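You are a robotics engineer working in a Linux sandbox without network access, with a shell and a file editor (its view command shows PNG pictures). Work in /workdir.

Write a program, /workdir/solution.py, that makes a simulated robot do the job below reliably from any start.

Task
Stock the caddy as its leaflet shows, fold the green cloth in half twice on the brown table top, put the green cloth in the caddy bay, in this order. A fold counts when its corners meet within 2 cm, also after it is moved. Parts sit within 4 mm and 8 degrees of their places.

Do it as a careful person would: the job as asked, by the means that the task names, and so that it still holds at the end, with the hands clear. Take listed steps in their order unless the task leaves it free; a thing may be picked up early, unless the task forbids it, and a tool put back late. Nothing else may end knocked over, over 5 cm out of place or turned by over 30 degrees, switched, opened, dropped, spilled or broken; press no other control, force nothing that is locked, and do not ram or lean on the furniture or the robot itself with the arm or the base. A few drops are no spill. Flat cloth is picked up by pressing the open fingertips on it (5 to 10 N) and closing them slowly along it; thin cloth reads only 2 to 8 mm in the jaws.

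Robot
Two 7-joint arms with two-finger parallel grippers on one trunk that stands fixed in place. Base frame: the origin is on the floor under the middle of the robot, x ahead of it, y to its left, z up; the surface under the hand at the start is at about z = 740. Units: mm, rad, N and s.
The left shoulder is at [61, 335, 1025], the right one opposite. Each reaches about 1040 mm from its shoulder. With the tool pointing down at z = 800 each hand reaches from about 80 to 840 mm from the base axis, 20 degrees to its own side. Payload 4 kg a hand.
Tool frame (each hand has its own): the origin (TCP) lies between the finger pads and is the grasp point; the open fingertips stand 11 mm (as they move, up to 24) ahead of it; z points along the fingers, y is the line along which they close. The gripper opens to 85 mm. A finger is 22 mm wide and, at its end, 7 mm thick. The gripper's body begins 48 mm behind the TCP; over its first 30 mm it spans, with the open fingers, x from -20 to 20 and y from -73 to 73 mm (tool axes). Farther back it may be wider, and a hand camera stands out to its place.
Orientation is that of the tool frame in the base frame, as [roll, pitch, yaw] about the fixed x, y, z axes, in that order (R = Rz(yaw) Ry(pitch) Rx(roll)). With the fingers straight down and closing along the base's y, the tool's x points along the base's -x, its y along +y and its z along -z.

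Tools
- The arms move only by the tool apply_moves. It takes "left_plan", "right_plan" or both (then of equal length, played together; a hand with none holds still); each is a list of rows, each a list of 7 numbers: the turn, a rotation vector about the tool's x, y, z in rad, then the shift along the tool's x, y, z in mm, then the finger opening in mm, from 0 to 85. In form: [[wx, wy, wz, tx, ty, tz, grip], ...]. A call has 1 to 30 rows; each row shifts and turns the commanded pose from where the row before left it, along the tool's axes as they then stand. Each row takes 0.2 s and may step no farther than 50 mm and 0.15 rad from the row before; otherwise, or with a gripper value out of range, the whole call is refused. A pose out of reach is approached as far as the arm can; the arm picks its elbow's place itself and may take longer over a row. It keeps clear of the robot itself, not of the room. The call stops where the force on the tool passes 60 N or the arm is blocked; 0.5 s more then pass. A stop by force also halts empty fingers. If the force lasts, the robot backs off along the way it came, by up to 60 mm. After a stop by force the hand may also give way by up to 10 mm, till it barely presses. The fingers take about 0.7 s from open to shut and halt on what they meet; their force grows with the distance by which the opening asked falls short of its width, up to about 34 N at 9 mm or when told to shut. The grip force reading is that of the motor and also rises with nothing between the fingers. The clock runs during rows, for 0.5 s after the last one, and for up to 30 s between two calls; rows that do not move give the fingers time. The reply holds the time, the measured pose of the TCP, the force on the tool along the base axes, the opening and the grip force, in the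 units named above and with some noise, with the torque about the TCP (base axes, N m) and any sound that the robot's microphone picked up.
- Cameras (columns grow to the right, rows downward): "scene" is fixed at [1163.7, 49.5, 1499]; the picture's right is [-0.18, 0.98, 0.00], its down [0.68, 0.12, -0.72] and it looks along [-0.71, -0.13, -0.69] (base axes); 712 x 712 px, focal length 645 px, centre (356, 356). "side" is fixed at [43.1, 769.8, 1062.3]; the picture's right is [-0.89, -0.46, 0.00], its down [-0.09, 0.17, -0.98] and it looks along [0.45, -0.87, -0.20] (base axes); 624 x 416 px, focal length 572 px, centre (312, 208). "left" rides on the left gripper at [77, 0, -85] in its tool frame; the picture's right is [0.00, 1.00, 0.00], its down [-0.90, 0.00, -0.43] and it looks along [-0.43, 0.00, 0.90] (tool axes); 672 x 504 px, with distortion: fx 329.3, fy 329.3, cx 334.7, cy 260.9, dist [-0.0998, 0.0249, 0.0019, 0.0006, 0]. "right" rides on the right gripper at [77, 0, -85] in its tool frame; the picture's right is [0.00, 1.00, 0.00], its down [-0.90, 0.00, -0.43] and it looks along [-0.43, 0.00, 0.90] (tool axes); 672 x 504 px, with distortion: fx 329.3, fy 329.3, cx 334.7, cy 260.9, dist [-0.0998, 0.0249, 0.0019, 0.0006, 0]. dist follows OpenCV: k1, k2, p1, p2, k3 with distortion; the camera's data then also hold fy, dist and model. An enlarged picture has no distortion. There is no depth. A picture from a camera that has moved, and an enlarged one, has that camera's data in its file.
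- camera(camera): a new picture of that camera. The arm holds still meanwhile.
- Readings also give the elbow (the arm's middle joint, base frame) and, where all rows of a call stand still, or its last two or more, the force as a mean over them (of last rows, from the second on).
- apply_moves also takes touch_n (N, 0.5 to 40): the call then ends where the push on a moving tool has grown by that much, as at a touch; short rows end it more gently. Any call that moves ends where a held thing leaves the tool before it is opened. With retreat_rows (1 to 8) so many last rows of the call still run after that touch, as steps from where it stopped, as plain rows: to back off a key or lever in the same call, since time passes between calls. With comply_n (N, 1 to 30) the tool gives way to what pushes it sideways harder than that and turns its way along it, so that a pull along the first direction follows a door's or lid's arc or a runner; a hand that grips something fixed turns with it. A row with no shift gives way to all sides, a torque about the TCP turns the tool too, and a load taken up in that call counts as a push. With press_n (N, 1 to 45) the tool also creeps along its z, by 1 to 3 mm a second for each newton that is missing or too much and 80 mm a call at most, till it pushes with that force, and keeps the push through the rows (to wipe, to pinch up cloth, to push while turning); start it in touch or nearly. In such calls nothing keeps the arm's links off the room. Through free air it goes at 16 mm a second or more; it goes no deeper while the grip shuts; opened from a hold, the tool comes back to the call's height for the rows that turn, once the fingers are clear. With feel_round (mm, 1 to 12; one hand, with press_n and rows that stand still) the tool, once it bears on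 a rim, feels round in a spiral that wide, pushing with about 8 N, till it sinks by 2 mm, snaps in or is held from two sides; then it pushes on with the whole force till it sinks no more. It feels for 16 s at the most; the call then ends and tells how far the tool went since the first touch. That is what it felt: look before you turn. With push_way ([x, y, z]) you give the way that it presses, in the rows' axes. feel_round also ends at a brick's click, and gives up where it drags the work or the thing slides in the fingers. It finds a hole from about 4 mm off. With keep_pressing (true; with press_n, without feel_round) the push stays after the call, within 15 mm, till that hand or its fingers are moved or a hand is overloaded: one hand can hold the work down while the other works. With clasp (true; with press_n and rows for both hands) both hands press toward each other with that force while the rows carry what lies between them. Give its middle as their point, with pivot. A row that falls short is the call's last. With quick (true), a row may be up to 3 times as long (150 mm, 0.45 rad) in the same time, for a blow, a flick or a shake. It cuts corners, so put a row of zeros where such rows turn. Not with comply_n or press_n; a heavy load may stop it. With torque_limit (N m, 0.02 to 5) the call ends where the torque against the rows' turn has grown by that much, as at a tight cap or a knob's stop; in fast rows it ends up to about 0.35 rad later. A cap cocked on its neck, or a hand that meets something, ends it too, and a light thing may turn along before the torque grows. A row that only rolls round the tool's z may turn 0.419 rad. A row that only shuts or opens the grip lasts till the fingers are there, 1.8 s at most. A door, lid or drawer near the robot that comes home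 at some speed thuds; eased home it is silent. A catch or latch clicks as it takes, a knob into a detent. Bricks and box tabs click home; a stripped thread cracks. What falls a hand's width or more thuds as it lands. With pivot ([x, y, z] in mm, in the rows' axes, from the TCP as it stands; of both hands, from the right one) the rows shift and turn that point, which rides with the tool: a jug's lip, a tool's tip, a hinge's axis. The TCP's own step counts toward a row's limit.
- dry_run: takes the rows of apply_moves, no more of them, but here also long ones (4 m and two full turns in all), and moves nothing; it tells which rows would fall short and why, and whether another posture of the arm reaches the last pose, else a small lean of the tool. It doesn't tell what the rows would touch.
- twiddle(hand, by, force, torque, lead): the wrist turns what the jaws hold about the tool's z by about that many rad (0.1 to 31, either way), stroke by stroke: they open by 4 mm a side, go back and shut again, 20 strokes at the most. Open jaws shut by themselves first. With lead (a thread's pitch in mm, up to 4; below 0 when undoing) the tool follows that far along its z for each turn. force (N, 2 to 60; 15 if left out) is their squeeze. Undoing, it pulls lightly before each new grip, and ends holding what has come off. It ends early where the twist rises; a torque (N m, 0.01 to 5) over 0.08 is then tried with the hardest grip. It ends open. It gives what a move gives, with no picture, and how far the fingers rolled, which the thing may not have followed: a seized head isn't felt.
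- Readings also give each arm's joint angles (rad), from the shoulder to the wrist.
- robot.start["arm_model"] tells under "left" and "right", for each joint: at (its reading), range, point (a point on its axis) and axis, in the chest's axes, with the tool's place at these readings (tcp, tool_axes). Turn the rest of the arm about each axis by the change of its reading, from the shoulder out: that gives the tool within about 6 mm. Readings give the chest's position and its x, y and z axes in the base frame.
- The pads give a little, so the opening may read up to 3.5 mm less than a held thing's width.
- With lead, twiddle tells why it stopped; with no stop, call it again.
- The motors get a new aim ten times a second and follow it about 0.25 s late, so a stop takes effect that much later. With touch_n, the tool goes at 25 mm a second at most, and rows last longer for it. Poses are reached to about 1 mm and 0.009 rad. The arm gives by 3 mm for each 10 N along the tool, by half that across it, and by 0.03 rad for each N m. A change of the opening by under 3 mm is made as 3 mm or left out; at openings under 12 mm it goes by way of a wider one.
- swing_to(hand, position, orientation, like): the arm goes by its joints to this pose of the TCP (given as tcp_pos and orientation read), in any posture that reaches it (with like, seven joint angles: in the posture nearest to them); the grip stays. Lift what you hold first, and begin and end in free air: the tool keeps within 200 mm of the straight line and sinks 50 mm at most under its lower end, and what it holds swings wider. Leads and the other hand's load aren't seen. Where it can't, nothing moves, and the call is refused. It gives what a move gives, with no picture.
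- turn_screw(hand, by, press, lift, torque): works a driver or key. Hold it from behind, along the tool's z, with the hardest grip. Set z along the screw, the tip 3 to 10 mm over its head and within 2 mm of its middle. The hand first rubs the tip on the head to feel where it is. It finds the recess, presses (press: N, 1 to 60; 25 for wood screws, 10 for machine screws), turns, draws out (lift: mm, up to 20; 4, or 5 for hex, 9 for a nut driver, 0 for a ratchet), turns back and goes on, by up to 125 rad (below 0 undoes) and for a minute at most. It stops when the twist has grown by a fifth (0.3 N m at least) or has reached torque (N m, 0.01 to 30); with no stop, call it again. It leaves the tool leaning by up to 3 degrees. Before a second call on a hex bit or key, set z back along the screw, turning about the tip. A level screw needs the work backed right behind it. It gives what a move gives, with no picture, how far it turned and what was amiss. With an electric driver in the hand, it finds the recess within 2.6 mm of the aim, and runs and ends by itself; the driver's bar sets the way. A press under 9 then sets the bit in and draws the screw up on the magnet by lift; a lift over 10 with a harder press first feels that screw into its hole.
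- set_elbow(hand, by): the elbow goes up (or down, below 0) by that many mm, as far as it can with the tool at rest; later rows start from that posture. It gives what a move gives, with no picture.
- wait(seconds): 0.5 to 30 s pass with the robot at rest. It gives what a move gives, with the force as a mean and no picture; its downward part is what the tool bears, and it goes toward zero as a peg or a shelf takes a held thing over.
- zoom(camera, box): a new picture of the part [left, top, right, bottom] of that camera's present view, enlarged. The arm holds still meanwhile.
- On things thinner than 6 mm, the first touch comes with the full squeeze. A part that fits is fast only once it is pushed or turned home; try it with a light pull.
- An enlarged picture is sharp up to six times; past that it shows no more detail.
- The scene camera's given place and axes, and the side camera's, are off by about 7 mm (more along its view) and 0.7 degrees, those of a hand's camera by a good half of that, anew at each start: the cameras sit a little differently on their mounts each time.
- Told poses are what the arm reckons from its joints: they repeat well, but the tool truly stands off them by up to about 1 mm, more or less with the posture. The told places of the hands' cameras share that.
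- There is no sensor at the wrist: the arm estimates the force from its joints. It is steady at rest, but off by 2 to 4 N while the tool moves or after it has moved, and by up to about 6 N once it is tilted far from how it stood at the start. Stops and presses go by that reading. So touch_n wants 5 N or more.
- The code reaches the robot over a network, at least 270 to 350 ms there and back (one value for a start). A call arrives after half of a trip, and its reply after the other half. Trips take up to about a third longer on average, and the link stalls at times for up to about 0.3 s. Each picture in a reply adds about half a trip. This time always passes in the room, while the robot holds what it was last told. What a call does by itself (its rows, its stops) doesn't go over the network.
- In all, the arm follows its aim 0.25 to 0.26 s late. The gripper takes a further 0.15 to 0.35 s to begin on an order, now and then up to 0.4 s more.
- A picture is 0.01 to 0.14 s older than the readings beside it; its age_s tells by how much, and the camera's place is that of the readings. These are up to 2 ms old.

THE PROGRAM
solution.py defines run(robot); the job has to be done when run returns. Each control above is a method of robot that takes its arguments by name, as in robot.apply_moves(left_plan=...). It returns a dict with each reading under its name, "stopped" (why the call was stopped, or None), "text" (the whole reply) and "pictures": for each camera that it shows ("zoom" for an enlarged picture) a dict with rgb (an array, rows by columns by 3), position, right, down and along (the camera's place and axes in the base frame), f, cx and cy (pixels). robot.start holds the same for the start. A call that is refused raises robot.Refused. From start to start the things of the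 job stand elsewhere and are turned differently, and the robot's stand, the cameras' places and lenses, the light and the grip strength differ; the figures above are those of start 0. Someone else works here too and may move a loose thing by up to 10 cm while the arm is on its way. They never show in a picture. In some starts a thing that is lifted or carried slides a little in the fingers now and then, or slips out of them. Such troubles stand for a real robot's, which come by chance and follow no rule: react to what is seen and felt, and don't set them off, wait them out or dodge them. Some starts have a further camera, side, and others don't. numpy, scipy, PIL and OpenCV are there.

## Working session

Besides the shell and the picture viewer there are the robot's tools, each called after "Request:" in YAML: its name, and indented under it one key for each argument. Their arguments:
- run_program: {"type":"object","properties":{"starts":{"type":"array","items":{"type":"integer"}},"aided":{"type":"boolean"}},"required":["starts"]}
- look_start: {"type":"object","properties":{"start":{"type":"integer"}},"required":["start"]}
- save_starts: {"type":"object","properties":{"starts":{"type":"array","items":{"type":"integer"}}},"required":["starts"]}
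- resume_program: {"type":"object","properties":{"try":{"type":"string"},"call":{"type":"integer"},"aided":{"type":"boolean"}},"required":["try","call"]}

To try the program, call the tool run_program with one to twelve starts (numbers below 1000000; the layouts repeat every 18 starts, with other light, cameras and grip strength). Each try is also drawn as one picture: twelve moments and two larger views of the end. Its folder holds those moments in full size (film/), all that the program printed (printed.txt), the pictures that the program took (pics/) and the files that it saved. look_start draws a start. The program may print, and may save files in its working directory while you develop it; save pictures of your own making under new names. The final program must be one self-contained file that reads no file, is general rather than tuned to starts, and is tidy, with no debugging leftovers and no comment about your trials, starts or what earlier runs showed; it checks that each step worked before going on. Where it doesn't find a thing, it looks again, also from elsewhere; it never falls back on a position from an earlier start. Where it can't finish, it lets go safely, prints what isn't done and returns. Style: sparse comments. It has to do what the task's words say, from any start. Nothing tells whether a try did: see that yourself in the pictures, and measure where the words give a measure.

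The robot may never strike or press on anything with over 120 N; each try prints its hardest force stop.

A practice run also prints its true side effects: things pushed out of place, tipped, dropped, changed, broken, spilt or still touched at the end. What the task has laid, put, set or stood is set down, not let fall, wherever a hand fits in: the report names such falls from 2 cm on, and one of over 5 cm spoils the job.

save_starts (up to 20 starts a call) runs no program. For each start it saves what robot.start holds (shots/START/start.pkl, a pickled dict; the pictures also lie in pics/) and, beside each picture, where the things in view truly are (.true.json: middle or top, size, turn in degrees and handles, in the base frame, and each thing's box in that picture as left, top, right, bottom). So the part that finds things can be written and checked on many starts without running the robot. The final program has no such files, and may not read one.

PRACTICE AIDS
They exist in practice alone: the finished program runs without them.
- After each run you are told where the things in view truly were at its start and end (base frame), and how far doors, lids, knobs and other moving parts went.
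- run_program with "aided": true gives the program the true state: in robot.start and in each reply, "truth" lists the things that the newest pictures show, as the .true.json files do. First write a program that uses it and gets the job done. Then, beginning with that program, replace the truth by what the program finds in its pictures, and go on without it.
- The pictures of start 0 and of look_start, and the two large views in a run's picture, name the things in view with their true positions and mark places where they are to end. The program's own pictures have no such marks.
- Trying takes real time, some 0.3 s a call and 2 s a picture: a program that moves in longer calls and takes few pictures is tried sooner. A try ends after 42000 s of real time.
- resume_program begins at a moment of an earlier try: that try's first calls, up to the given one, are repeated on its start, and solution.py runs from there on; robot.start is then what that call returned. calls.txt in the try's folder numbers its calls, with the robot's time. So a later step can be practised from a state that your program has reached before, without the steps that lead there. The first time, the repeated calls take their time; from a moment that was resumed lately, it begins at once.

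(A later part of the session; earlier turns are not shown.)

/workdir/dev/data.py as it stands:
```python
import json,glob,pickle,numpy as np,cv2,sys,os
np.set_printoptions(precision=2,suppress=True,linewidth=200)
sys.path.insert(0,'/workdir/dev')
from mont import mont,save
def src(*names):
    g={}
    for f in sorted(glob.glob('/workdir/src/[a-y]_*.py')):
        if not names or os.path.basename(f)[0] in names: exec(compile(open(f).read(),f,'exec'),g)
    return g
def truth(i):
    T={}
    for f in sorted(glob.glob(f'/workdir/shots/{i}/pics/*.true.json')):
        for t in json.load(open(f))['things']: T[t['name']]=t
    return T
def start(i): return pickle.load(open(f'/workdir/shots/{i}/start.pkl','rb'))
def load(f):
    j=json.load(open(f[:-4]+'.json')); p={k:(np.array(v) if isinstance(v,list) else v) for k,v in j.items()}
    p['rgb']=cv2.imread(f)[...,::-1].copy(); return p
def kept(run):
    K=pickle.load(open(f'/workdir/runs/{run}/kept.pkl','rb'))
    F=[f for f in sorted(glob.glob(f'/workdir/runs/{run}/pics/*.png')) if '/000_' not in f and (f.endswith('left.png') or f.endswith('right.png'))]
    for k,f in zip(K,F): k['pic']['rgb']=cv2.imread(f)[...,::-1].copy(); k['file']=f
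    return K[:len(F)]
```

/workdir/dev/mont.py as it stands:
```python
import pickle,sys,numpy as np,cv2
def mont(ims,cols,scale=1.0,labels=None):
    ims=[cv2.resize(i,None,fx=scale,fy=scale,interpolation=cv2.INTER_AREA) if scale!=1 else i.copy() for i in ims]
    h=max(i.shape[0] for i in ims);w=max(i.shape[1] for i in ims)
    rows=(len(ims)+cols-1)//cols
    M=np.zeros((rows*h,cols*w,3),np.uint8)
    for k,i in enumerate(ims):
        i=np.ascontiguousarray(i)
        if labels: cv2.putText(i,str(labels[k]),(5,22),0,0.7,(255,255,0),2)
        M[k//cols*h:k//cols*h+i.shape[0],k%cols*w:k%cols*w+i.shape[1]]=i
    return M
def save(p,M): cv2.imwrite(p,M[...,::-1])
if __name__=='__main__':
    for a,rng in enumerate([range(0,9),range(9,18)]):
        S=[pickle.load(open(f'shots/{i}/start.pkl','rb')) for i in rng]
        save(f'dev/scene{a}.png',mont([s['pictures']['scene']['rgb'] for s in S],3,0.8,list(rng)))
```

```bash
cd /workdir; sed -n 1000,1533p solution.py
```

```text
        yaw = max(yaws, key=lambda a: min(self.room(part, goal, a, LEVEL, 0), 6) + 9 * abs(heading(a) @ way))
        arm.fly(goal + high * Z, yaw, grip=0)
        arm.go(dict(to=goal - 8 * Z), touch_n=6, step=3)
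        arm.go(dict(by=22 * way), dict(by=40 * Z), step=5)

    def seat_yaw(self, part):
        """The yaw with most room at the part's seat."""
        options = []
        for yaw in self.caddy.pose[2] + np.arange(0, 2 * np.pi, np.pi / 8):
            lean = upright_tilt(self.held[1]) * heading(yaw)
            position = self.caddy.point(*part.seat) - attitude(yaw, lean) @ self.held[0]
            if self.arm.reaches(position + 80 * Z, yaw, lean):
                room = self.room(part, position, yaw, lean, 2 * part.radius + 14)
                inward = -heading(yaw) @ unit(self.caddy.centre - at(position, 0))
                options.append((min(room, 18) + 3 * inward - abs(self.arm.roll(position, yaw, lean) - np.pi), yaw))
        if not options:
            raise Mishap(f'the seat of the {part.name} is out of reach')
        return max(options)[1]

    def measure(self, view, part, reaches):
        """Sharpens the part's place; tells whether the picture shows it there."""
        mark = part.foot + part.mark_middle * part.axis

        def placing(x):
            axis = rotation(x[2] * Z) @ part.axis
            return mark + at(x, 0) - part.mark_middle * axis, axis

        swing = 0.01 if part.shows_axis else 1e-4
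        foot, axis, agree = fit_part([view], part, placing, np.array([2, 2, swing]) * reaches[0], reaches)
        if agree > 0.3:
            part.foot, part.axis = foot, axis
        # A lying part may hide most of its mark behind its body.
        return agree > 0.3 and evidence(view, part, foot, axis) > (0.3 if part.standing else 0.1)

    def pick(self, part, position, yaw, tilt, span):
        arm, self.span = self.arm, span
        lean, middle = tilt * heading(yaw), part.height / 2
        offset = position - part.foot - middle * part.axis
        above = Z * (part.body(part.foot, part.axis)[:, 2].max() + 18 + tip_reach(self.span) - position[2])
        arm.fly(arm.pulled_in(at(position, CRUISE), lean), yaw, lean, grip=min(self.span + 18, 85))
        for reaches in ((9, 5, 2.5), (4, 2.5, 1.5)):
            if not self.measure(arm.look(), part, reaches):
                raise Mishap(f'the {part.name} is not where it was')
            position = part.foot + middle * part.axis + offset
            arm.go(dict(to=position + above))
        if arm.go(dict(to=position + above - 10 * Z), dict(to=position), touch_n=12):
            raise Mishap(f'the hand met something on its way to the {part.name}')
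        arm.go(dict(grip=self.span - 7), rest=2)
        self.check_held(part)
        view = arm.look()
        self.measure(view, part, (3, 2, 1.5))
        self.note_held(view, part)

    def holding(self):
        return -4.5 < self.arm.width - self.span < 4

    def check_held(self, part):
        if not self.holding():
            raise Mishap(f'the {part.name} is not in the jaws')

    def note_held(self, view, part):
        self.held = (part.foot - self.arm.position) @ self.arm.axes, part.axis @ self.arm.axes
        part.in_camera = view.local(part.foot), part.axis @ view.pose()[1]

    def in_hand(self, view, part):
        """Notes how the part now sits in the jaws: as before, unless the picture clearly shows that it slid."""
        self.check_held(part)
        (eye, axes), grasp, across = view.pose(), self.arm.position, self.arm.axes[:, 1]
        foot, axis = eye + axes @ part.in_camera[0], axes @ part.in_camera[1]

        def fit(sunk, tipped):
            def placing(x):
                turn = rotation((tipped + x[2]) * part.shows_axis * across)
                return grasp + turn @ (foot - grasp) - (sunk + x[0]) * Z + x[1] * np.cross(across, Z), turn @ axis
            return fit_part([view], part, placing, np.array([4, 3, 0.05]), (3, 2, 1.5))

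        now = fit(0, 0)
        for tips in ([0], np.arange(-3, 4) * 0.1)[:1 + part.shows_axis]:
            if now[2] < 0.7:
                best = max((fit(sunk, tipped) for sunk in range(0, 21, 3) for tipped in tips),
                           key=lambda f: f[2] - np.linalg.norm(f[0] - foot) / 200)
                now = best if best[2] > now[2] + 0.15 else now
        part.foot, part.axis = now[:2] if now[2] > 0.7 and np.linalg.norm(now[0] - foot) > 2 else (foot, axis)
        self.note_held(view, part)

    def ground(self, part, points):
        """The least height at which to pass each of these places."""
        heights = np.where(self.caddy.outside(points) < 12, Caddy.RIM + self.LEEWAY, TABLE + 9)
        for place, radius, top in self.posts(part):
            near = np.linalg.norm((points - place)[..., :2], axis=-1) < radius + 11
            heights = np.maximum(heights, (top + self.LEEWAY) * near)
        return heights

    def carry(self, part, foot, yaw, tilt):
        """Takes the held part's foot to that place by the lowest way: straight, or round by the bay."""
        arm, lean = self.arm, tilt * heading(yaw)
        start = arm.pose()
        end = arm.changed(start, dict(to=foot - attitude(yaw, lean) @ self.held[0], yaw=yaw, lean=lean))
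        core = np.linspace(self.held[0], self.held[0] + part.height * self.held[1], 5)
        points, shares = np.r_[hand_points(self.span), part.body(*self.held), core], np.linspace(0, 1, 41)[:, None]

        def route(bow, turned):
            poses = start + (end - start) * np.where(np.arange(8) < 3, shares, np.minimum(shares / turned, 1))
            poses[:, :3] += bow * np.sin(np.pi * shares ** 1.5) * self.caddy.axes[:, 0]
            way = np.array([at(p, 0) + points @ attitude(p[3], p[4:7]).T for p in poses])
            poses[:, 2] = maximum_filter1d((self.ground(part, way) - way[..., 2]).max(1), 9)
            return poses[::4]

        def cost(poses):
            legs = np.diff(poses, axis=0)
            rows = np.maximum(np.linalg.norm(legs[:, :3], axis=1) / 35, np.linalg.norm(legs[:, 3:7], axis=1) / 0.14)
            reached = all(arm.reaches(p[:3], p[3], p[4:7]) for p in poses[1:-1])
            return not reached, rows @ (poses[1:, 2] - TABLE - np.linalg.norm(self.held[0]) + 10) ** 2

        poses = min((route(*way) for way in product((0, 40, 80, 120, 160), (0.5, 1))), key=cost)
        arm.go(*[dict(to=p[:3], yaw=p[3], lean=p[4:7]) for p in (*poses, end)], step=35)

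    def line_up(self, part):
        """Brings the part over its seat, until a picture shows both as they were thought to be."""
        confirmed = False
        for _ in range(5):
            held, above = self.held, self.caddy.point(*part.seat[:2], max(part.entry, Caddy.RIM) + self.LEEWAY)
            self.carry(part, above, self.seat_yaw(part), upright_tilt(held[1]))
            view = self.arm.look()
            self.in_hand(view, part)
            if not (self.follow([view]) or confirmed):
                self.find_caddy()
                confirmed = dist(self.caddy.point(*part.seat), above) < 2
            elif (dist(self.caddy.point(*part.seat), above) < 6 and np.linalg.norm(self.held[0] - held[0]) < 4
                  and abs(upright_tilt(self.held[1]) - upright_tilt(held[1])) < 0.07):
                return
        raise Mishap(f'the {part.name} could not be lined up with its seat')

    def insert(self, part):
        arm, seat = self.arm, self.caddy.point(*part.seat)
        goal, depth = seat - arm.axes @ self.held[0], part.entry - seat[2]
        arm.go(dict(to=goal + Z * (depth + 5)))
        self.check_held(part)
        touched = arm.go(dict(to=goal + Z * (depth + 3)), dict(to=goal), touch_n=8, step=4)
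        self.check_held(part)
        if touched and arm.position[2] - goal[2] > 5:
            self.rig.play({arm: [[0] * 6 + [arm.grip]] * 3}, press_n=10, feel_round=3,
                          push_way=(-Z @ arm.axes).tolist())
        return arm.position[2] - goal[2] < min(depth - 4, 12)

    def release(self, part):
        part.foot, part.axis = self.arm.position + self.arm.axes @ self.held[0], self.arm.axes @ self.held[1]
        self.held = None
        self.arm.go(dict(grip=min(self.span + 12, 85)))
        self.arm.go(dict(by=Z * (part.height - part.hold + 25)))

    def set_in_bay(self, part):
        """Sets the held part down in the bay: upright if it can be, else lying with its top toward the right."""
        middle, tilt = self.caddy.bay, resting_tilt(self.held[1])
        axes = {yaw: attitude(yaw, tilt * heading(yaw)) @ self.held[1] for yaw in np.pi * np.linspace(1.5, 0.5, 5)}
        yaw = min(axes, key=lambda a: (not self.arm.reaches(middle + 90 * Z, a, tilt * heading(a)),
                                       round(2 * axes[a][1])))
        foot = middle - at(part.height / 2 * axes[yaw], part.body(np.zeros(3), axes[yaw])[:, 2].min())
        self.carry(part, foot + 40 * Z, yaw, tilt)
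        self.arm.go(dict(by=-20 * Z))
        self.arm.go(dict(by=-24 * Z), touch_n=7, step=4)
        self.release(part)

    def sits(self, view, part):
        self.refit([view])
        seat = self.caddy.point(*part.seat)
        foot, _, agree = fit_part([view], part, lambda x: (seat + x, Z), np.array([4, 4, 0.7]), (3, 2, 1.5))
        return agree > 0.4 and dist(foot, seat) < 4 and -9 < foot[2] - seat[2] < 6

    def advance(self, part):
        """One round with the part: seats it, or first stands it in the bay if it fell. Tells whether it then sits."""
        if part.axis[2] > 0.9 and dist(part.foot + part.mark_middle * part.axis, self.caddy.point(*part.seat)) < 10:
            if self.sits(self.arm.look_at(part.foot, self.caddy.pose[2] + np.pi, 240), part):
                return True
        grasp = self.best_grasp(part)
        self.misses += 1
        if grasp is None or self.misses % 3 == 0:
            self.nudge(part)
            return False
        self.pick(part, *grasp)
        self.misses = 0
        if part.axis[2] < 0.999 or self.caddy.raised(part.foot):
            self.set_in_bay(part)
            return False
        for _ in range(3):
            self.line_up(part)
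            if self.insert(part):
                self.release(part)
                return self.sits(self.arm.look(), part)
        raise Mishap(f'the {part.name} does not go into its seat')

    def let_go(self, part):
        """Frees the hand after a mishap; a part that it still holds is set down first."""
        if self.held is not None and self.holding():
            self.set_in_bay(part)
        self.held = None
        self.arm.go(dict(grip=min(self.span + 18, 85)))

    def stock(self, part):
        for attempt in range(14):
            try:
                if attempt or part.foot is None:
                    self.let_go(part)
                    self.find(part)
                if self.advance(part):
                    part.seated, part.foot, part.axis = True, self.caddy.point(*part.seat), Z
                    return
            except Mishap:
                continue
        self.let_go(part)
        raise Failed(f'the {part.name} could not be seated')



# ---------------------------------------------------------------- folding

def edgewise(turn, pitch, skew, roll=0):
    """Axes of a hand that points along `turn` and down by `pitch`, with one finger over the other."""
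    return (rotation(turn * Z) @ rotation(pitch * Y) @ rotation(-roll * X) @ rotation(skew * Z)
            @ rotation(-np.pi / 2 * Y) @ attitude(-np.pi / 2))


class Folding:
    """Folds the cloth with its free edges toward the table's front edge, where a finger gets under all layers.

    `away` and `left` are the table's axes; `origin` lies on the front edge, in line with the caddy's left side."""
    SLANT, INSET = 0.17, 40

    def __init__(self, rig, stocking):
        self.rig, self.stocking = rig, stocking
        self.origin, self.away, self.left, self.turn, self.place = None, X, Y, 0.0, None

    def point(self, away, left, z):
        return at(self.origin + away * self.away + left * self.left, z)

    def own(self, points):
        return (points - self.origin) @ rotation(self.turn * Z)

    def note_edge(self, point, normal):
        self.away, self.left, self.turn = normal, np.cross(Z, normal), angle_of(normal)
        corners = [self.stocking.caddy.point(*np.multiply(Caddy.HALF, s), 0) for s in product((-1, 1), repeat=2)]
        self.origin = at(point, 0) + self.left * max((corner - point) @ self.left for corner in corners)

    def find(self, height):
        """Brings the left camera over the cloth and gives its picture."""
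        arm = self.rig.left
        places = [at((600, y), TABLE) for y in (150, 400, -100)]
        if self.place is None:
            self.place = spot_cloth(self.rig.fixed_views())
        if arm.grip < 85:
            arm.go(dict(grip=85))
        for _ in range(6):
            place = places[0] if self.place is None else self.place
            view = arm.look_at(place, self.turn + np.pi, height)
            self.place = spot_cloth([view])
            if self.place is None:
                places.append(places.pop(0))
            elif dist(self.place, place) < 45:
                return view
        raise Failed('the cloth was not found')

    def survey(self):
        """Pictures of the flat cloth from three sides set the left camera's mount. Gives a Sheet and the corners."""
        arm, view = self.rig.left, self.find(470)
        sheet = Sheet(view, self.place)
        views = [arm.look_at(sheet.centre, sheet.turn() + k * np.pi / 2, 470) for k in (1, 3)]
        corners = calibrate_on_cloth([sheet] + [Sheet(v, self.place) for v in views], arm.mount)
        edge = front_edge([view, *views], self.place)
        if corners is None or edge is None:
            raise Mishap("the flat cloth and the table's edge could not be measured")
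        self.note_edge(*edge)
        return Sheet(view, self.place), corners

    def measure(self, layers):
        """The folded cloth's outline and corners, once it is seen to have the size that so many layers make."""
        for height in (320, 360, 420):
            sheet = Sheet(self.find(height), self.place, TABLE + 4)
            corners = sheet.corners(self.turn)
            if np.isfinite(corners).all() and 0.85 < sheet.area * layers / CLOTH.prod() < 1.25:
                return sheet, corners
        raise Failed(f'the cloth does not lie in {layers} even layers')

    def retried(self, step, tries=4):
        """Runs a step that takes hold of the cloth; after a mishap it lets go and begins it again."""
        for left_over in reversed(range(tries)):
            try:
                return step(left_over)
            except Mishap:
                if not left_over:
                    raise
                self.rig.withdraw()

    def pinch(self, arms, opening, force, still=None):
        """Presses the open fingertips on the cloth and closes them along it; the finger toward `still` stays put."""
        self.rig.play({arm: [[0] * 6 + [opening]] * 3 for arm in arms}, press_n=force)
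        widths = [*np.linspace(opening, 12, int((opening - 12) / 6) + 2), 0]
        plans = {}
        for arm in arms:
            side = 0 if still is None else np.sign(arm.axes[:, 1] @ still)
            plans[arm] = [[0, 0, 0, 0, side * (a - b) / 2, tip_reach(a) - tip_reach(b) - 0.01, b]
                          for a, b in zip(widths, widths[1:])] + [[0] * 7] * 3
        self.rig.play(plans, press_n=force)
        self.rig.play({arm: [[0, 0, 0, 0, 0, -force, 0]] for arm in arms})

    def check_held(self, arms):
        if min(arm.width for arm in arms) < 1.2:
            raise Mishap('the cloth is not in the jaws')

    def slide(self, start, turn, end, end_turn, layers):
        """Presses the left hand's open fingertips on the cloth and slides it over the table."""
        arm = self.rig.left
        arm.fly(at(start, 830), turn + np.pi, grip=85)
        arm.go(dict(tip=at(start, 760)), dict(tip=at(start, TABLE + layers + 0.5)), step=20)
        self.rig.play({arm: [[0] * 6 + [85]] * 3}, press_n=5)
        arm.go(dict(to=at(end, arm.position[2]), yaw=end_turn + np.pi), step=6, turn=0.03, rest=2, press_n=5)
        self.rig.play({arm: [[0, 0, 0, 0, 0, -8, 85]]})
        arm.go(dict(by=60 * Z), step=20)

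    def bring_near(self):
        """Draws the flat cloth toward the robot if it lies far out, which also pulls out rucks. Gives the survey."""
        sheet, corners = self.survey()
        spot = (2 * corners[0] + corners[3]) / 3 + 35 * self.away
        room = self.own(spot)[0] - 60
        if room < 25 or self.rig.right.reaches(at(corners[:2].mean(0) + 40 * self.left, 800), -np.pi / 2):
            return sheet, corners
        self.slide(spot, self.turn, spot - room * self.away, self.turn, 1)
        self.place = self.place - room * self.away
        return self.survey()

    def take_middle(self, _):
        """Both hands pinch the middle line. Gives their poses for laying it down, and where the strip will lie."""
        rig, left, right = self.rig, self.rig.left, self.rig.right
        sheet, corners = self.bring_near()
        across, sides = unit(corners[2:].mean(0) - corners[:2].mean(0)), {left: 1, right: -1}
        middle = corners.mean(0)
        grips = {arm: sheet.edge(middle, s * across) - 32 * s * across for arm, s in sides.items()}
        crease, half = self.point(137, 250 - 137 * self.SLANT, 0), dist(*grips.values()) / 2
        turn = self.turn - self.SLANT
        inward, along = heading(turn), heading(turn + np.pi / 2)
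        out = next((out for out in np.arange(0, 0.6, 0.1)
                    if right.reaches(at(grips[right], 800), -np.pi / 2, -out * across)
                    and right.reaches(at(crease - half * along, 800), -np.pi / 2, 0.25 * inward - out * along)), 0.6)
        outs = {left: 0, right: out}
        for arm in sides:
            lean = -outs[arm] * across
            arm.fly(arm.pulled_in(at(grips[arm], 860) + 100 * lean, lean), angle_of(-across), lean, grip=40)
        if not all(sheet.unmoved(arm.look(), grips[arm], 170) for arm in sides):
            raise Mishap('the cloth is not where it was')
        rig.go({arm: [dict(tip=at(grips[arm], z + 11 * outs[arm])) for z in (770, 745)] for arm in sides})
        self.pinch(sides, 40, 7)
        self.check_held(sides)
        rig.go({arm: [dict(by=28 * Z)] for arm in sides}, step=25)
        self.check_held(sides)
        path = ((215, 900), (215, 890), (170, 868), (135, 852), (66, 793), (0, 744))
        return {arm: [dict(tip=at(crease - short * inward + s * (half - 11 * outs[arm]) * along, z),
                           yaw=turn - np.pi / 2, lean=0.25 * inward - outs[arm] * along) for short, z in path]
                for arm, s in sides.items()}, crease - 76 * inward

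    def first_fold(self):
        """Lifts the middle line till the halves hang together, and lays them down, drawing away from the robot."""
        rig = self.rig
        rig.right.park()
        paths, self.place = self.retried(self.take_middle)
        rig.go(paths, step=20)
        rig.go({arm: [dict(grip=25)] for arm in paths})
        inward = heading(self.turn - self.SLANT)
        rig.go({arm: [dict(by=35 * Z + 12 * inward), dict(by=60 * Z - 25 * inward)] for arm in paths}, step=35)
        rig.right.park()
        self.measure(2)

    def bring_out(self, layers, inset, slant, least, most):
        """Slides the folded cloth till its near edge stands out over the table's by `least` to `most`.

        This is measured `inset` from its left end (below 0: from its right). Gives the outline, corners and point."""
        for _ in range(6):
            sheet, corners = self.measure(layers)
            askew = wrap(sheet.turn() - self.turn + slant, np.pi / 2)
            turn = self.turn - slant + askew
            inward, along = heading(turn), heading(turn + np.pi / 2)
            point = sheet.edge(corners[3 if inset > 0 else 0] + 40 * inward - inset * along, -inward)
            overhang = -self.own(point)[0]
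            if least < overhang < most and abs(askew) < 0.13:
                return sheet, corners, point
            lever = max(46, overhang + 20) * inward - np.sign(inset) * 41 * along
            shift = (overhang - (least + most) / 2) * self.away
            self.slide(point + lever, turn, point + shift + rotation(-askew * Z) @ lever, turn - askew, layers)
            self.place = self.place + shift
        raise Failed("the cloth could not be slid over the table's edge")

    def clamp(self, sheet, point, turn, skew):
        """The right hand scoops up the edge that stands out here and shuts on it.

        Gives the fingertips' place, and the hand's picture of that edge from before."""
        arm, side = self.rig.right, self.own(point)[1]
        axes = edgewise(turn, 0.45, skew)
        tip = self.point(-1.5 - 11 * abs(axes[:, 0] @ self.away), side, 745.5)

        def lower_finger(back, z, pitch, grip):
            up = rotation(turn * Z) @ rotation(pitch * Y) @ Z
            return dict(tip=at(tip - back * self.away, z) + grip / 2 * up, axes=edgewise(turn, pitch, skew), grip=grip)

        arm.fly(arm.pulled_in(at(tip - 30 * self.away, CRUISE + 30)), turn - np.pi / 2, grip=85)
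        view = arm.look()
        if not sheet.unmoved(view, point, 110):
            raise Mishap('the cloth is not where it was')
        arm.go(lower_finger(50, 765, 0.85, 85), lower_finger(43, 704, 0.58, 85))
        arm.go(lower_finger(8, 704, 0.45, 85), step=12)
        # The finger keeps off the table's lip until it has risen past it.
        arm.go(lower_finger(7, 714, 0.45, 85), lower_finger(3, 720, 0.45, 85),
               *[lower_finger(2, 743 - 0.45 * max(grip - 30, 0), 0.45, grip) for grip in range(78, 11, -6)],
               dict(tip=tip, grip=0), rest=5)
        self.check_held([arm])
        return tip, view

    def take_end(self, _):
        """The right hand clamps the strip's two right corners, the left pinches that end. Gives their way across."""
        left, right, inset = self.rig.left, self.rig.right, 41
        sheet, corners, point = self.bring_out(2, -24, self.SLANT, 12, 38)
        across, middle = unit(corners[3] - corners[0]), (corners[0] + corners[3]) / 2
        inward = np.cross(across, Z)
        turn, skew = angle_of(inward), -0.42 if corners[3][1] < 230 else -0.55
        crease = sheet.edge(corners[0] + 60 * across + 20 * inward, inward)
        held = sheet.edge(crease - 20 * inward + 100 * across, -across) + inset * across
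        start = held - (inset + 21) / 2 * across
        left.fly(at(start + 40 * inward + 240 * across, 930), turn + np.pi, grip=inset + 21)
        tip, view = self.clamp(sheet, point, turn, skew)
        # The picture from right over this end places the strip more exactly.
        close = Sheet(view, self.place, TABLE + 4)
        lines = [corners[0] + depth * inward + 40 * across for depth in range(40, 101, 15)]
        off = np.mean([close.edge(line, -across) - sheet.edge(line, -across) for line in lines], 0) @ across
        middle = middle + (np.clip(off, -4, 4) + 1) * across
        left.go(dict(to=at(start, 830)), dict(tip=at(start, 749), lean=-0.04 * across))
        self.pinch([left], inset + 21, 10, across)
        self.check_held([left, right])
        self.place = corners[3] + 76 * inward - 91 * across
        paths = {left: [], right: []}
        arc = ((0.05, 27, -0.05, 0.25), (0.225, 82, 0, 0.9), (0.425, 118, 0, 1.5), (0.575, 118, 0.24, 2),
               (0.8, 75, 0.48, 2.6), (0.96, 27, 0.6, 3), (1, 14, 0.6, np.pi))
        for share, z, lean, roll in arc:
            # The top layers settle a little toward the robot, and the pinched end a little short.
            shifts = [share * ((2 * (middle - p) @ across + extra) * across + 5 * inward)
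                      for p, extra in ((held, 19), (tip, -2))]
            paths[left].append(dict(tip=at(held + shifts[0], 743 + z), lean=lean * across))
            paths[right].append(dict(tip=at(tip + shifts[1], 745 + 1.12 * z),
                                     axes=edgewise(turn, 0.45 + 0.2 * np.sin(roll), skew, roll)))
        return paths, turn

    def second_fold(self):
        """Turns the strip's right end over onto its left end."""
        rig, left, right = self.rig, self.rig.left, self.rig.right
        paths, turn = self.retried(self.take_end)
        across = heading(turn + np.pi / 2)
        rig.go(paths, step=20)
        left.go(dict(grip=20))
        left.go(dict(by=35 * across + 15 * Z), dict(by=10 * across + 100 * Z), step=15)
        right.go(dict(grip=16, by=2 * Z), rest=2)
        right.go(dict(by=10 * across - 32 * heading(turn) + 12 * Z), step=10)
        up = self.point(-10, 70 - self.origin[1], 880)
        right.go(dict(by=60 * Z),
                 *[dict(tip=up, axes=edgewise(turn, 1.35 - 0.17 * k, 0, 0.7 * k)) for k in (3, 2, 1, 0)])
        right.park()
        self.measure(4)

    def take_pile(self, left_over):
        """The right hand clamps all four layers near the corners. Gives the fingertips' place and the hand's skew."""
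        arm, more = self.rig.right, 3 * (left_over < 3)
        sheet, _, point = self.bring_out(4, self.INSET, 0, 21 + more, 31 + more)
        self.rig.left.park()
        skew = np.arcsin(max(point[1] - 170, self.stocking.caddy.bay[0] - self.INSET - 570, 0) / 334)
        tip, _ = self.clamp(sheet, point, self.turn, skew)
        # Four layers read about 4 mm, a little less in a harder grip.
        if left_over and not 4.5 - arm.read('finger_force') / 40 < arm.width < 7.5:
            raise Mishap('the four layers are not flat in the jaws')
        return tip, skew

    def stow(self):
        """Lets the pile hang from its free edges, turns it along the bay, and draws it in over the right wall."""
        arm, length, high = self.rig.right, 127, 252 - 0.75 * self.INSET
        tip, skew = self.retried(self.take_pile)
        side = self.own(tip)[1]

        def hold(tip, tilt, turn):
            return dict(tip=tip, axes=edgewise(turn, np.pi / 2 - tilt, skew))

        def over_bay(left, z, tilt, share):
            caddy = self.stocking.caddy
            along = wrap(caddy.pose[2], np.pi)
            place = caddy.bay + rotation(along * Z) @ [share * (81 - self.INSET), left, z]
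            return hold(place, tilt, along - np.pi / 2)

        arm.go(*[hold(self.point(0.9 * length * (1 - np.cos(a)), side, 746 + (length + 5) * np.sin(a)),
                      min(1.65 - a, 1.1), self.turn) for a in np.linspace(0.2, 1.5, 6)], step=20)
        start, entry = self.point(0.85 * length, side, Caddy.FLOOR + high), over_bay(170, high, 0.1, 0.3)
        arm.go(hold(start + 0.1 * (entry['tip'] - start), 0.1, self.turn), step=20, rest=3)
        arm.go(entry, step=25, turn=0.1, rest=3)
        arm.go(over_bay(-122, high, 0.1, -0.3), step=25, rest=3)
        self.check_held([arm])
        self.stocking.follow([arm.look()])
        # Drawn in on a diagonal, the pile spreads to its full width.
        path = ((-122, high, 0.1, -0.3), (-122, 160, 0.1, -0.3), (-90, 125, 0.25, -0.3), (-50, 95, 0.45, -0.2),
                (0, 63, 0.55, 0.2), (50, 32, 0.55, 0.75), (length - 84, 14, 0.55, 1.25))
        arm.go(*[over_bay(*p) for p in path], step=15)
        arm.go(dict(grip=22), rest=2)
        arm.go(dict(by=-35 * arm.axes[:, 2]), dict(by=10 * Y + 70 * Z), step=12)
        arm.go(dict(grip=85))
        self.check_stowed()

    def check_stowed(self):
        caddy = self.stocking.caddy
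        sheet = Sheet(self.rig.right.look_at(caddy.bay, np.pi, 320), caddy.bay, Caddy.FLOOR + 8)
        own = caddy.own(sheet.points) - caddy.own(caddy.bay)
        inside = (abs(own[:, :2]) < np.add([(Caddy.BAY[1] - Caddy.BAY[0]) / 2, Caddy.BAY[2]], 5)).all(1).mean()
        if inside < 0.95 or not 0.7 < 4 * sheet.area / CLOTH.prod() < 1.25:
            raise Failed('the cloth does not lie neatly in the bay')


def run(robot):
    rig = Rig(robot)
    stocking = Stocking(rig)
    folding = Folding(rig, stocking)
    steps = {'find the caddy': stocking.survey,
             **{f'seat the {part.name}': partial(stocking.stock, part) for part in stocking.parts},
             'fold the cloth once': folding.first_fold, 'fold it again': folding.second_fold,
             'lay it in the bay': folding.stow}
    for number, step in enumerate(steps.values()):
        try:
            step()
        except Exception as failure:
            print(f'Stopped, because {failure}. Not done: {", ".join(list(steps)[number:])}.')
            break
    try:
        rig.withdraw()
    except Failed as failure:
        print(f'The hands could not be parked, because {failure}.')
```

```bash
cd /workdir; cat dev/chk.py; cat dev/t73.py; cat dev/t77.py
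```

```text
import numpy as np,sys,itertools
for line in open(sys.argv[1]):
    v=list(map(float,line.split())); n=int(v[0]); cx,cy,turn=v[1:4]; P=np.array(v[4:13]).reshape(3,3); C=np.array(v[13:25]).reshape(4,3)
    a=np.radians(turn+90); R=np.array([[np.cos(a),-np.sin(a)],[np.sin(a),np.cos(a)]])
    own=(P[:,:2]-[cx,cy])@R; off=np.linalg.norm(own-[[-127.6,60.1],[-127.3,-6],[-127.6,-62]],axis=1)
    print(n,'seat',off.round(1),'z',P[:,2]-[767,800,779],'corners',round(max(np.linalg.norm(p-q) for p,q in itertools.combinations(C,2)),1))
import sys; sys.path.insert(0,'dev')
from data import *
g=src(); g['note']=lambda *a:None; globals().update(g)
ims=[];lab=[]
for r in sorted(glob.glob(f'runs/{sys.argv[1]}_*')):
    f=sorted(glob.glob(r+'/pics/*right.png'))[-1]
    v=View(load(f),None,85)
    cells=grid((300,-600),(900,0),3,752); gr=largest((v.sample(cells,v.tone('green'))*v.shows(cells))>0.5); M=cells[gr>0].mean(0)
    a,b=np.meshgrid(np.arange(120,-120,-0.55),np.arange(120,-120,-0.55),indexing='ij')
    im=v.sample(at(M,752)-a[...,None]*Y+b[...,None]*X).astype(np.uint8).copy()
    cv2.line(im,(5,425),(41,425),(255,255,0),2)
    ims.append(im); lab.append(r[-3:])
save('dev/a.png',mont(ims,4,1,lab))
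import sys; sys.path.insert(0,'dev')
from data import *
g=src(); g['note']=lambda *a:None; globals().update(g)
ims=[];lab=[]
for r in sorted(glob.glob(f'runs/{sys.argv[1]}_*')):
    for f in sorted(glob.glob(r+'/pics/*left.png'))[4:]:
        v=View(load(f),None,85); p=spot_cloth([v])
        if p is None or v.told[2]<1000: continue
        try: s=Sheet(v,p,744)
        except Exception: continue
        if 24000<s.area<36000: break
    else: continue
    a,b=np.meshgrid(np.arange(105,-105,-0.75),np.arange(110,-110,-0.75),indexing='ij')
    im=v.sample(at(s.centre,746)+a[...,None]*X+b[...,None]*Y).astype(np.uint8).copy()
    cv2.line(im,(5,270),(32,270),(255,255,0),2); ims.append(im); lab.append(r[-3:])
    f=sorted(glob.glob(r+'/pics/*right.png'))[-1]; v=View(load(f),None,85)
    cells=grid((300,-600),(900,0),3,752); gr=largest((v.sample(cells,v.tone('green'))*v.shows(cells))>0.5); M=cells[gr>0].mean(0)
    im=v.sample(at(M,752)-a[...,None]*Y+b[...,None]*X).astype(np.uint8).copy(); ims.append(im); lab.append('')
save('dev/a.png',mont(ims,6,1,lab))
```

```bash
cd /workdir; ls runs | tail -30; cat dev/r049.txt dev/r050.txt; python3 dev/t77.py 050; cat dev/data.py; cat dev/t82.py dev/t83.py
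```

```text
048_start431
048_start432
048_start433
048_start434
048_start435
048_start437
049_start436
049_start438
049_start439
049_start440
049_start441
049_start442
049_start443
049_start444
049_start445
049_start446
049_start447
049_start448
050_start449
050_start450
050_start451
050_start452
050_start453
050_start455
050_start457
050_start461
050_start468
050_start469
050_start470
050_start473
436 513 -364 -91 387 -301 767 386 -368 800 384 -424 779 646 -287 748 638 -294 752 637 -288 747 633 -290 748
438 521 -358 -84 388 -313 767 394 -378 800 401 -435 779 637 -267 748 630 -275 752 630 -271 747 624 -271 748
439 538 -224 -89 409 -167 767 410 -233 800 412 -290 779 668 -150 750 658 -155 752 666 -155 747 662 -155 749
440 557 -333 -90 430 -273 767 429 -339 800 430 -395 779 687 -259 747 678 -265 751 678 -260 747 671 -259 749
441 604 -321 -92 479 -257 767 477 -322 800 474 -379 779 735 -251 750 728 -258 752 730 -252 747 727 -253 749
442 550 -319 -88 421 -262 767 422 -329 800 424 -385 779 671 -233 747 669 -243 751 664 -240 747 658 -240 749
443 549 -362 -89 420 -305 767 421 -371 800 424 -427 779 677 -283 750 666 -283 752 670 -278 747 669 -282 749
444 587 -318 -94 463 -249 767 458 -316 800 455 -371 779 721 -251 749 714 -258 752 715 -254 747 710 -254 749
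445 600 -366 -93 476 -300 767 472 -365 800 470 -422 779 736 -301 747 726 -306 752 726 -296 747 723 -299 749
446 668 -265 -90 540 -204 767 540 -271 800 540 -326 779 801 -191 749 791 -196 752 794 -194 747 790 -195 749
447 569 -254 90 697 -314 767 697 -248 800 697 -193 779 628 -177 749 620 -183 752 622 -183 747 617 -183 749
448 568 -298 -94 444 -231 767 440 -297 800 437 -353 779 702 -232 747 692 -237 751 693 -233 747 687 -233 749
449 545 -367 -89 417 -309 767 418 -375 800 418 -431 779 671 -285 747 669 -294 753 665 -294 747 659 -295 749
450 570 -308 -90 443 -249 767 442 -315 800 442 -371 779 701 -236 750 692 -243 752 695 -236 747 692 -238 749
451 618 -214 -86 486 -162 767 491 -229 800 496 -285 779 742 -131 749 736 -139 752 741 -127 747 739 -127 749
452 559 -337 87 684 -404 767 688 -338 800 689 -282 779 621 -265 748 614 -271 752 615 -273 747 610 -273 748
453 586 -272 98 720 -314 767 711 -249 800 704 -193 779 638 -193 749 629 -198 752 634 -193 747 630 -194 749
455 610 -221 -94 486 -154 767 483 -219 800 479 -275 779 744 -156 747 738 -161 753 734 -161 747 732 -165 749
457 538 -224 -89 408 -167 767 410 -233 800 411 -288 779 664 -149 747 658 -156 751 653 -147 747 648 -150 749
461 550 -361 -89 423 -303 767 423 -369 800 424 -426 779 680 -280 749 673 -288 752 675 -284 747 669 -284 748
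468 570 -308 -90 442 -249 767 442 -315 800 444 -372 779 696 -230 749 689 -237 752 691 -232 747 686 -234 749
469 617 -214 -86 485 -164 767 489 -229 800 494 -285 779 739 -133 749 733 -139 752 737 -128 747 736 -129 749
470 559 -338 87 682 -406 767 687 -339 800 690 -283 779 625 -262 747 616 -270 752 617 -270 747 610 -270 749
473 610 -221 -94 486 -153 767 482 -219 800 480 -275 779 744 -154 747 736 -160 751 736 -155 747 730 -155 749
import json,glob,pickle,numpy as np,cv2,sys,os
np.set_printoptions(precision=2,suppress=True,linewidth=200)
sys.path.insert(0,'/workdir/dev')
from mont import mont,save
def src(*names):
    g={}
    for f in sorted(glob.glob('/workdir/src/[a-y]_*.py')):
        if not names or os.path.basename(f)[0] in names: exec(compile(open(f).read(),f,'exec'),g)
    return g
def truth(i):
    T={}
    for f in sorted(glob.glob(f'/workdir/shots/{i}/pics/*.true.json')):
        for t in json.load(open(f))['things']: T[t['name']]=t
    return T
def start(i): return pickle.load(open(f'/workdir/shots/{i}/start.pkl','rb'))
def load(f):
    j=json.load(open(f[:-4]+'.json')); p={k:(np.array(v) if isinstance(v,list) else v) for k,v in j.items()}
    p['rgb']=cv2.imread(f)[...,::-1].copy(); return p
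def kept(run):
    K=pickle.load(open(f'/workdir/runs/{run}/kept.pkl','rb'))
    F=[f for f in sorted(glob.glob(f'/workdir/runs/{run}/pics/*.png')) if '/000_' not in f and (f.endswith('left.png') or f.endswith('right.png'))]
    for k,f in zip(K,F): k['pic']['rgb']=cv2.imread(f)[...,::-1].copy(); k['file']=f
    return K[:len(F)]
import sys; sys.path.insert(0,'dev')
from data import *
from PIL import Image
fs=[f for f in sorted(glob.glob(f'runs/{sys.argv[1]}/pics/*.png')) if int(sys.argv[2])<=int(os.path.basename(f)[:3])<=int(sys.argv[3])]
save(sys.argv[4],mont([cv2.resize(np.array(Image.open(f).convert('RGB')),(336,252)) for f in fs],5,1,[os.path.basename(f)[:5] for f in fs]))
import sys,pickle; sys.path.insert(0,'dev')
from data import *
g=src(); g['note']=lambda *a:None; globals().update(g)
np.set_printoptions(precision=2,suppress=True,linewidth=220)
crease=dict(zip([436,438,439,440,441,442,443,444,445,446,447,448,449,450,451,452,453,455,457,461,468,469,470,473],
 [16,15.5,21,11.5,23.6,14,21,17.6,24.6,17.8,14,16,11,22,34,11,22,12,14,15,18,32,15,10]))
R=[];ims=[];lab=[]
for run in ('049','050'):
  for v in np.loadtxt(f'dev/r{run}.txt'):
    n=int(v[0]); r=f'runs/{run}_start{n}'
    a=np.radians((v[3]+180)%180-90); Q=v[13:].reshape(4,3)[:,:2]@np.array([[np.cos(a),-np.sin(a)],[np.sin(a),np.cos(a)]])
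    d=Q[:2].mean(0)-Q[2:].mean(0); best=None
    for f in sorted(glob.glob(r+'/pics/*left.png'))[4:]:
        w=View(load(f),None,85); p=spot_cloth([w])
        if p is None or w.told[2]<1000: continue
        try: s=Sheet(w,p,744)
        except Exception: continue
        if 47000<s.area<66000: best=s,w
    s,w=best; C=s.corners(0); across=unit(C[3]-C[0]); inward=np.cross(across,Z); m=(C[0]+C[3])/2
    e=lambda t,q:(s.edge(m+t*across+70*inward,q*inward)-m)@inward
    row=[n%18,crease[n],d[1],d[0],(C[1]-C[2])@inward,np.mean([e(-t,1)-e(t,1) for t in (110,130,150)]),np.mean([e(-t,-1)-e(t,-1) for t in (110,130,150)]),dist(C[0],C[3]),(C[1]-C[0])@across,(C[2]-C[3])@across,57.3*angle_of(inward),C[0,0]%50,C[3,1]]
    R.append(row); print(n,' '.join('%6.1f'%x for x in row))
    if n in (451,469,445,449,470,441):
        a,b=np.meshgrid(np.arange(120,-120,-0.8),np.arange(220,-220,-0.8),indexing='ij')
        ims.append(w.sample(at(s.centre,744)+a[...,None]*inward+b[...,None]*across).astype(np.uint8).copy()); lab.append(str(n))
R=np.array(R); np.save('dev/t83.npy',R); print('   ',' '.join('%6.1f'%x for x in R.mean(0))); print('   ',' '.join('%6.1f'%x for x in R.std(0)))
print(np.corrcoef(R.T)[1:4]); k=R[:,0]!=1; print(np.corrcoef(R[k].T)[1:4]); save('dev/a.png',mont(ims,3,1,lab))
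```

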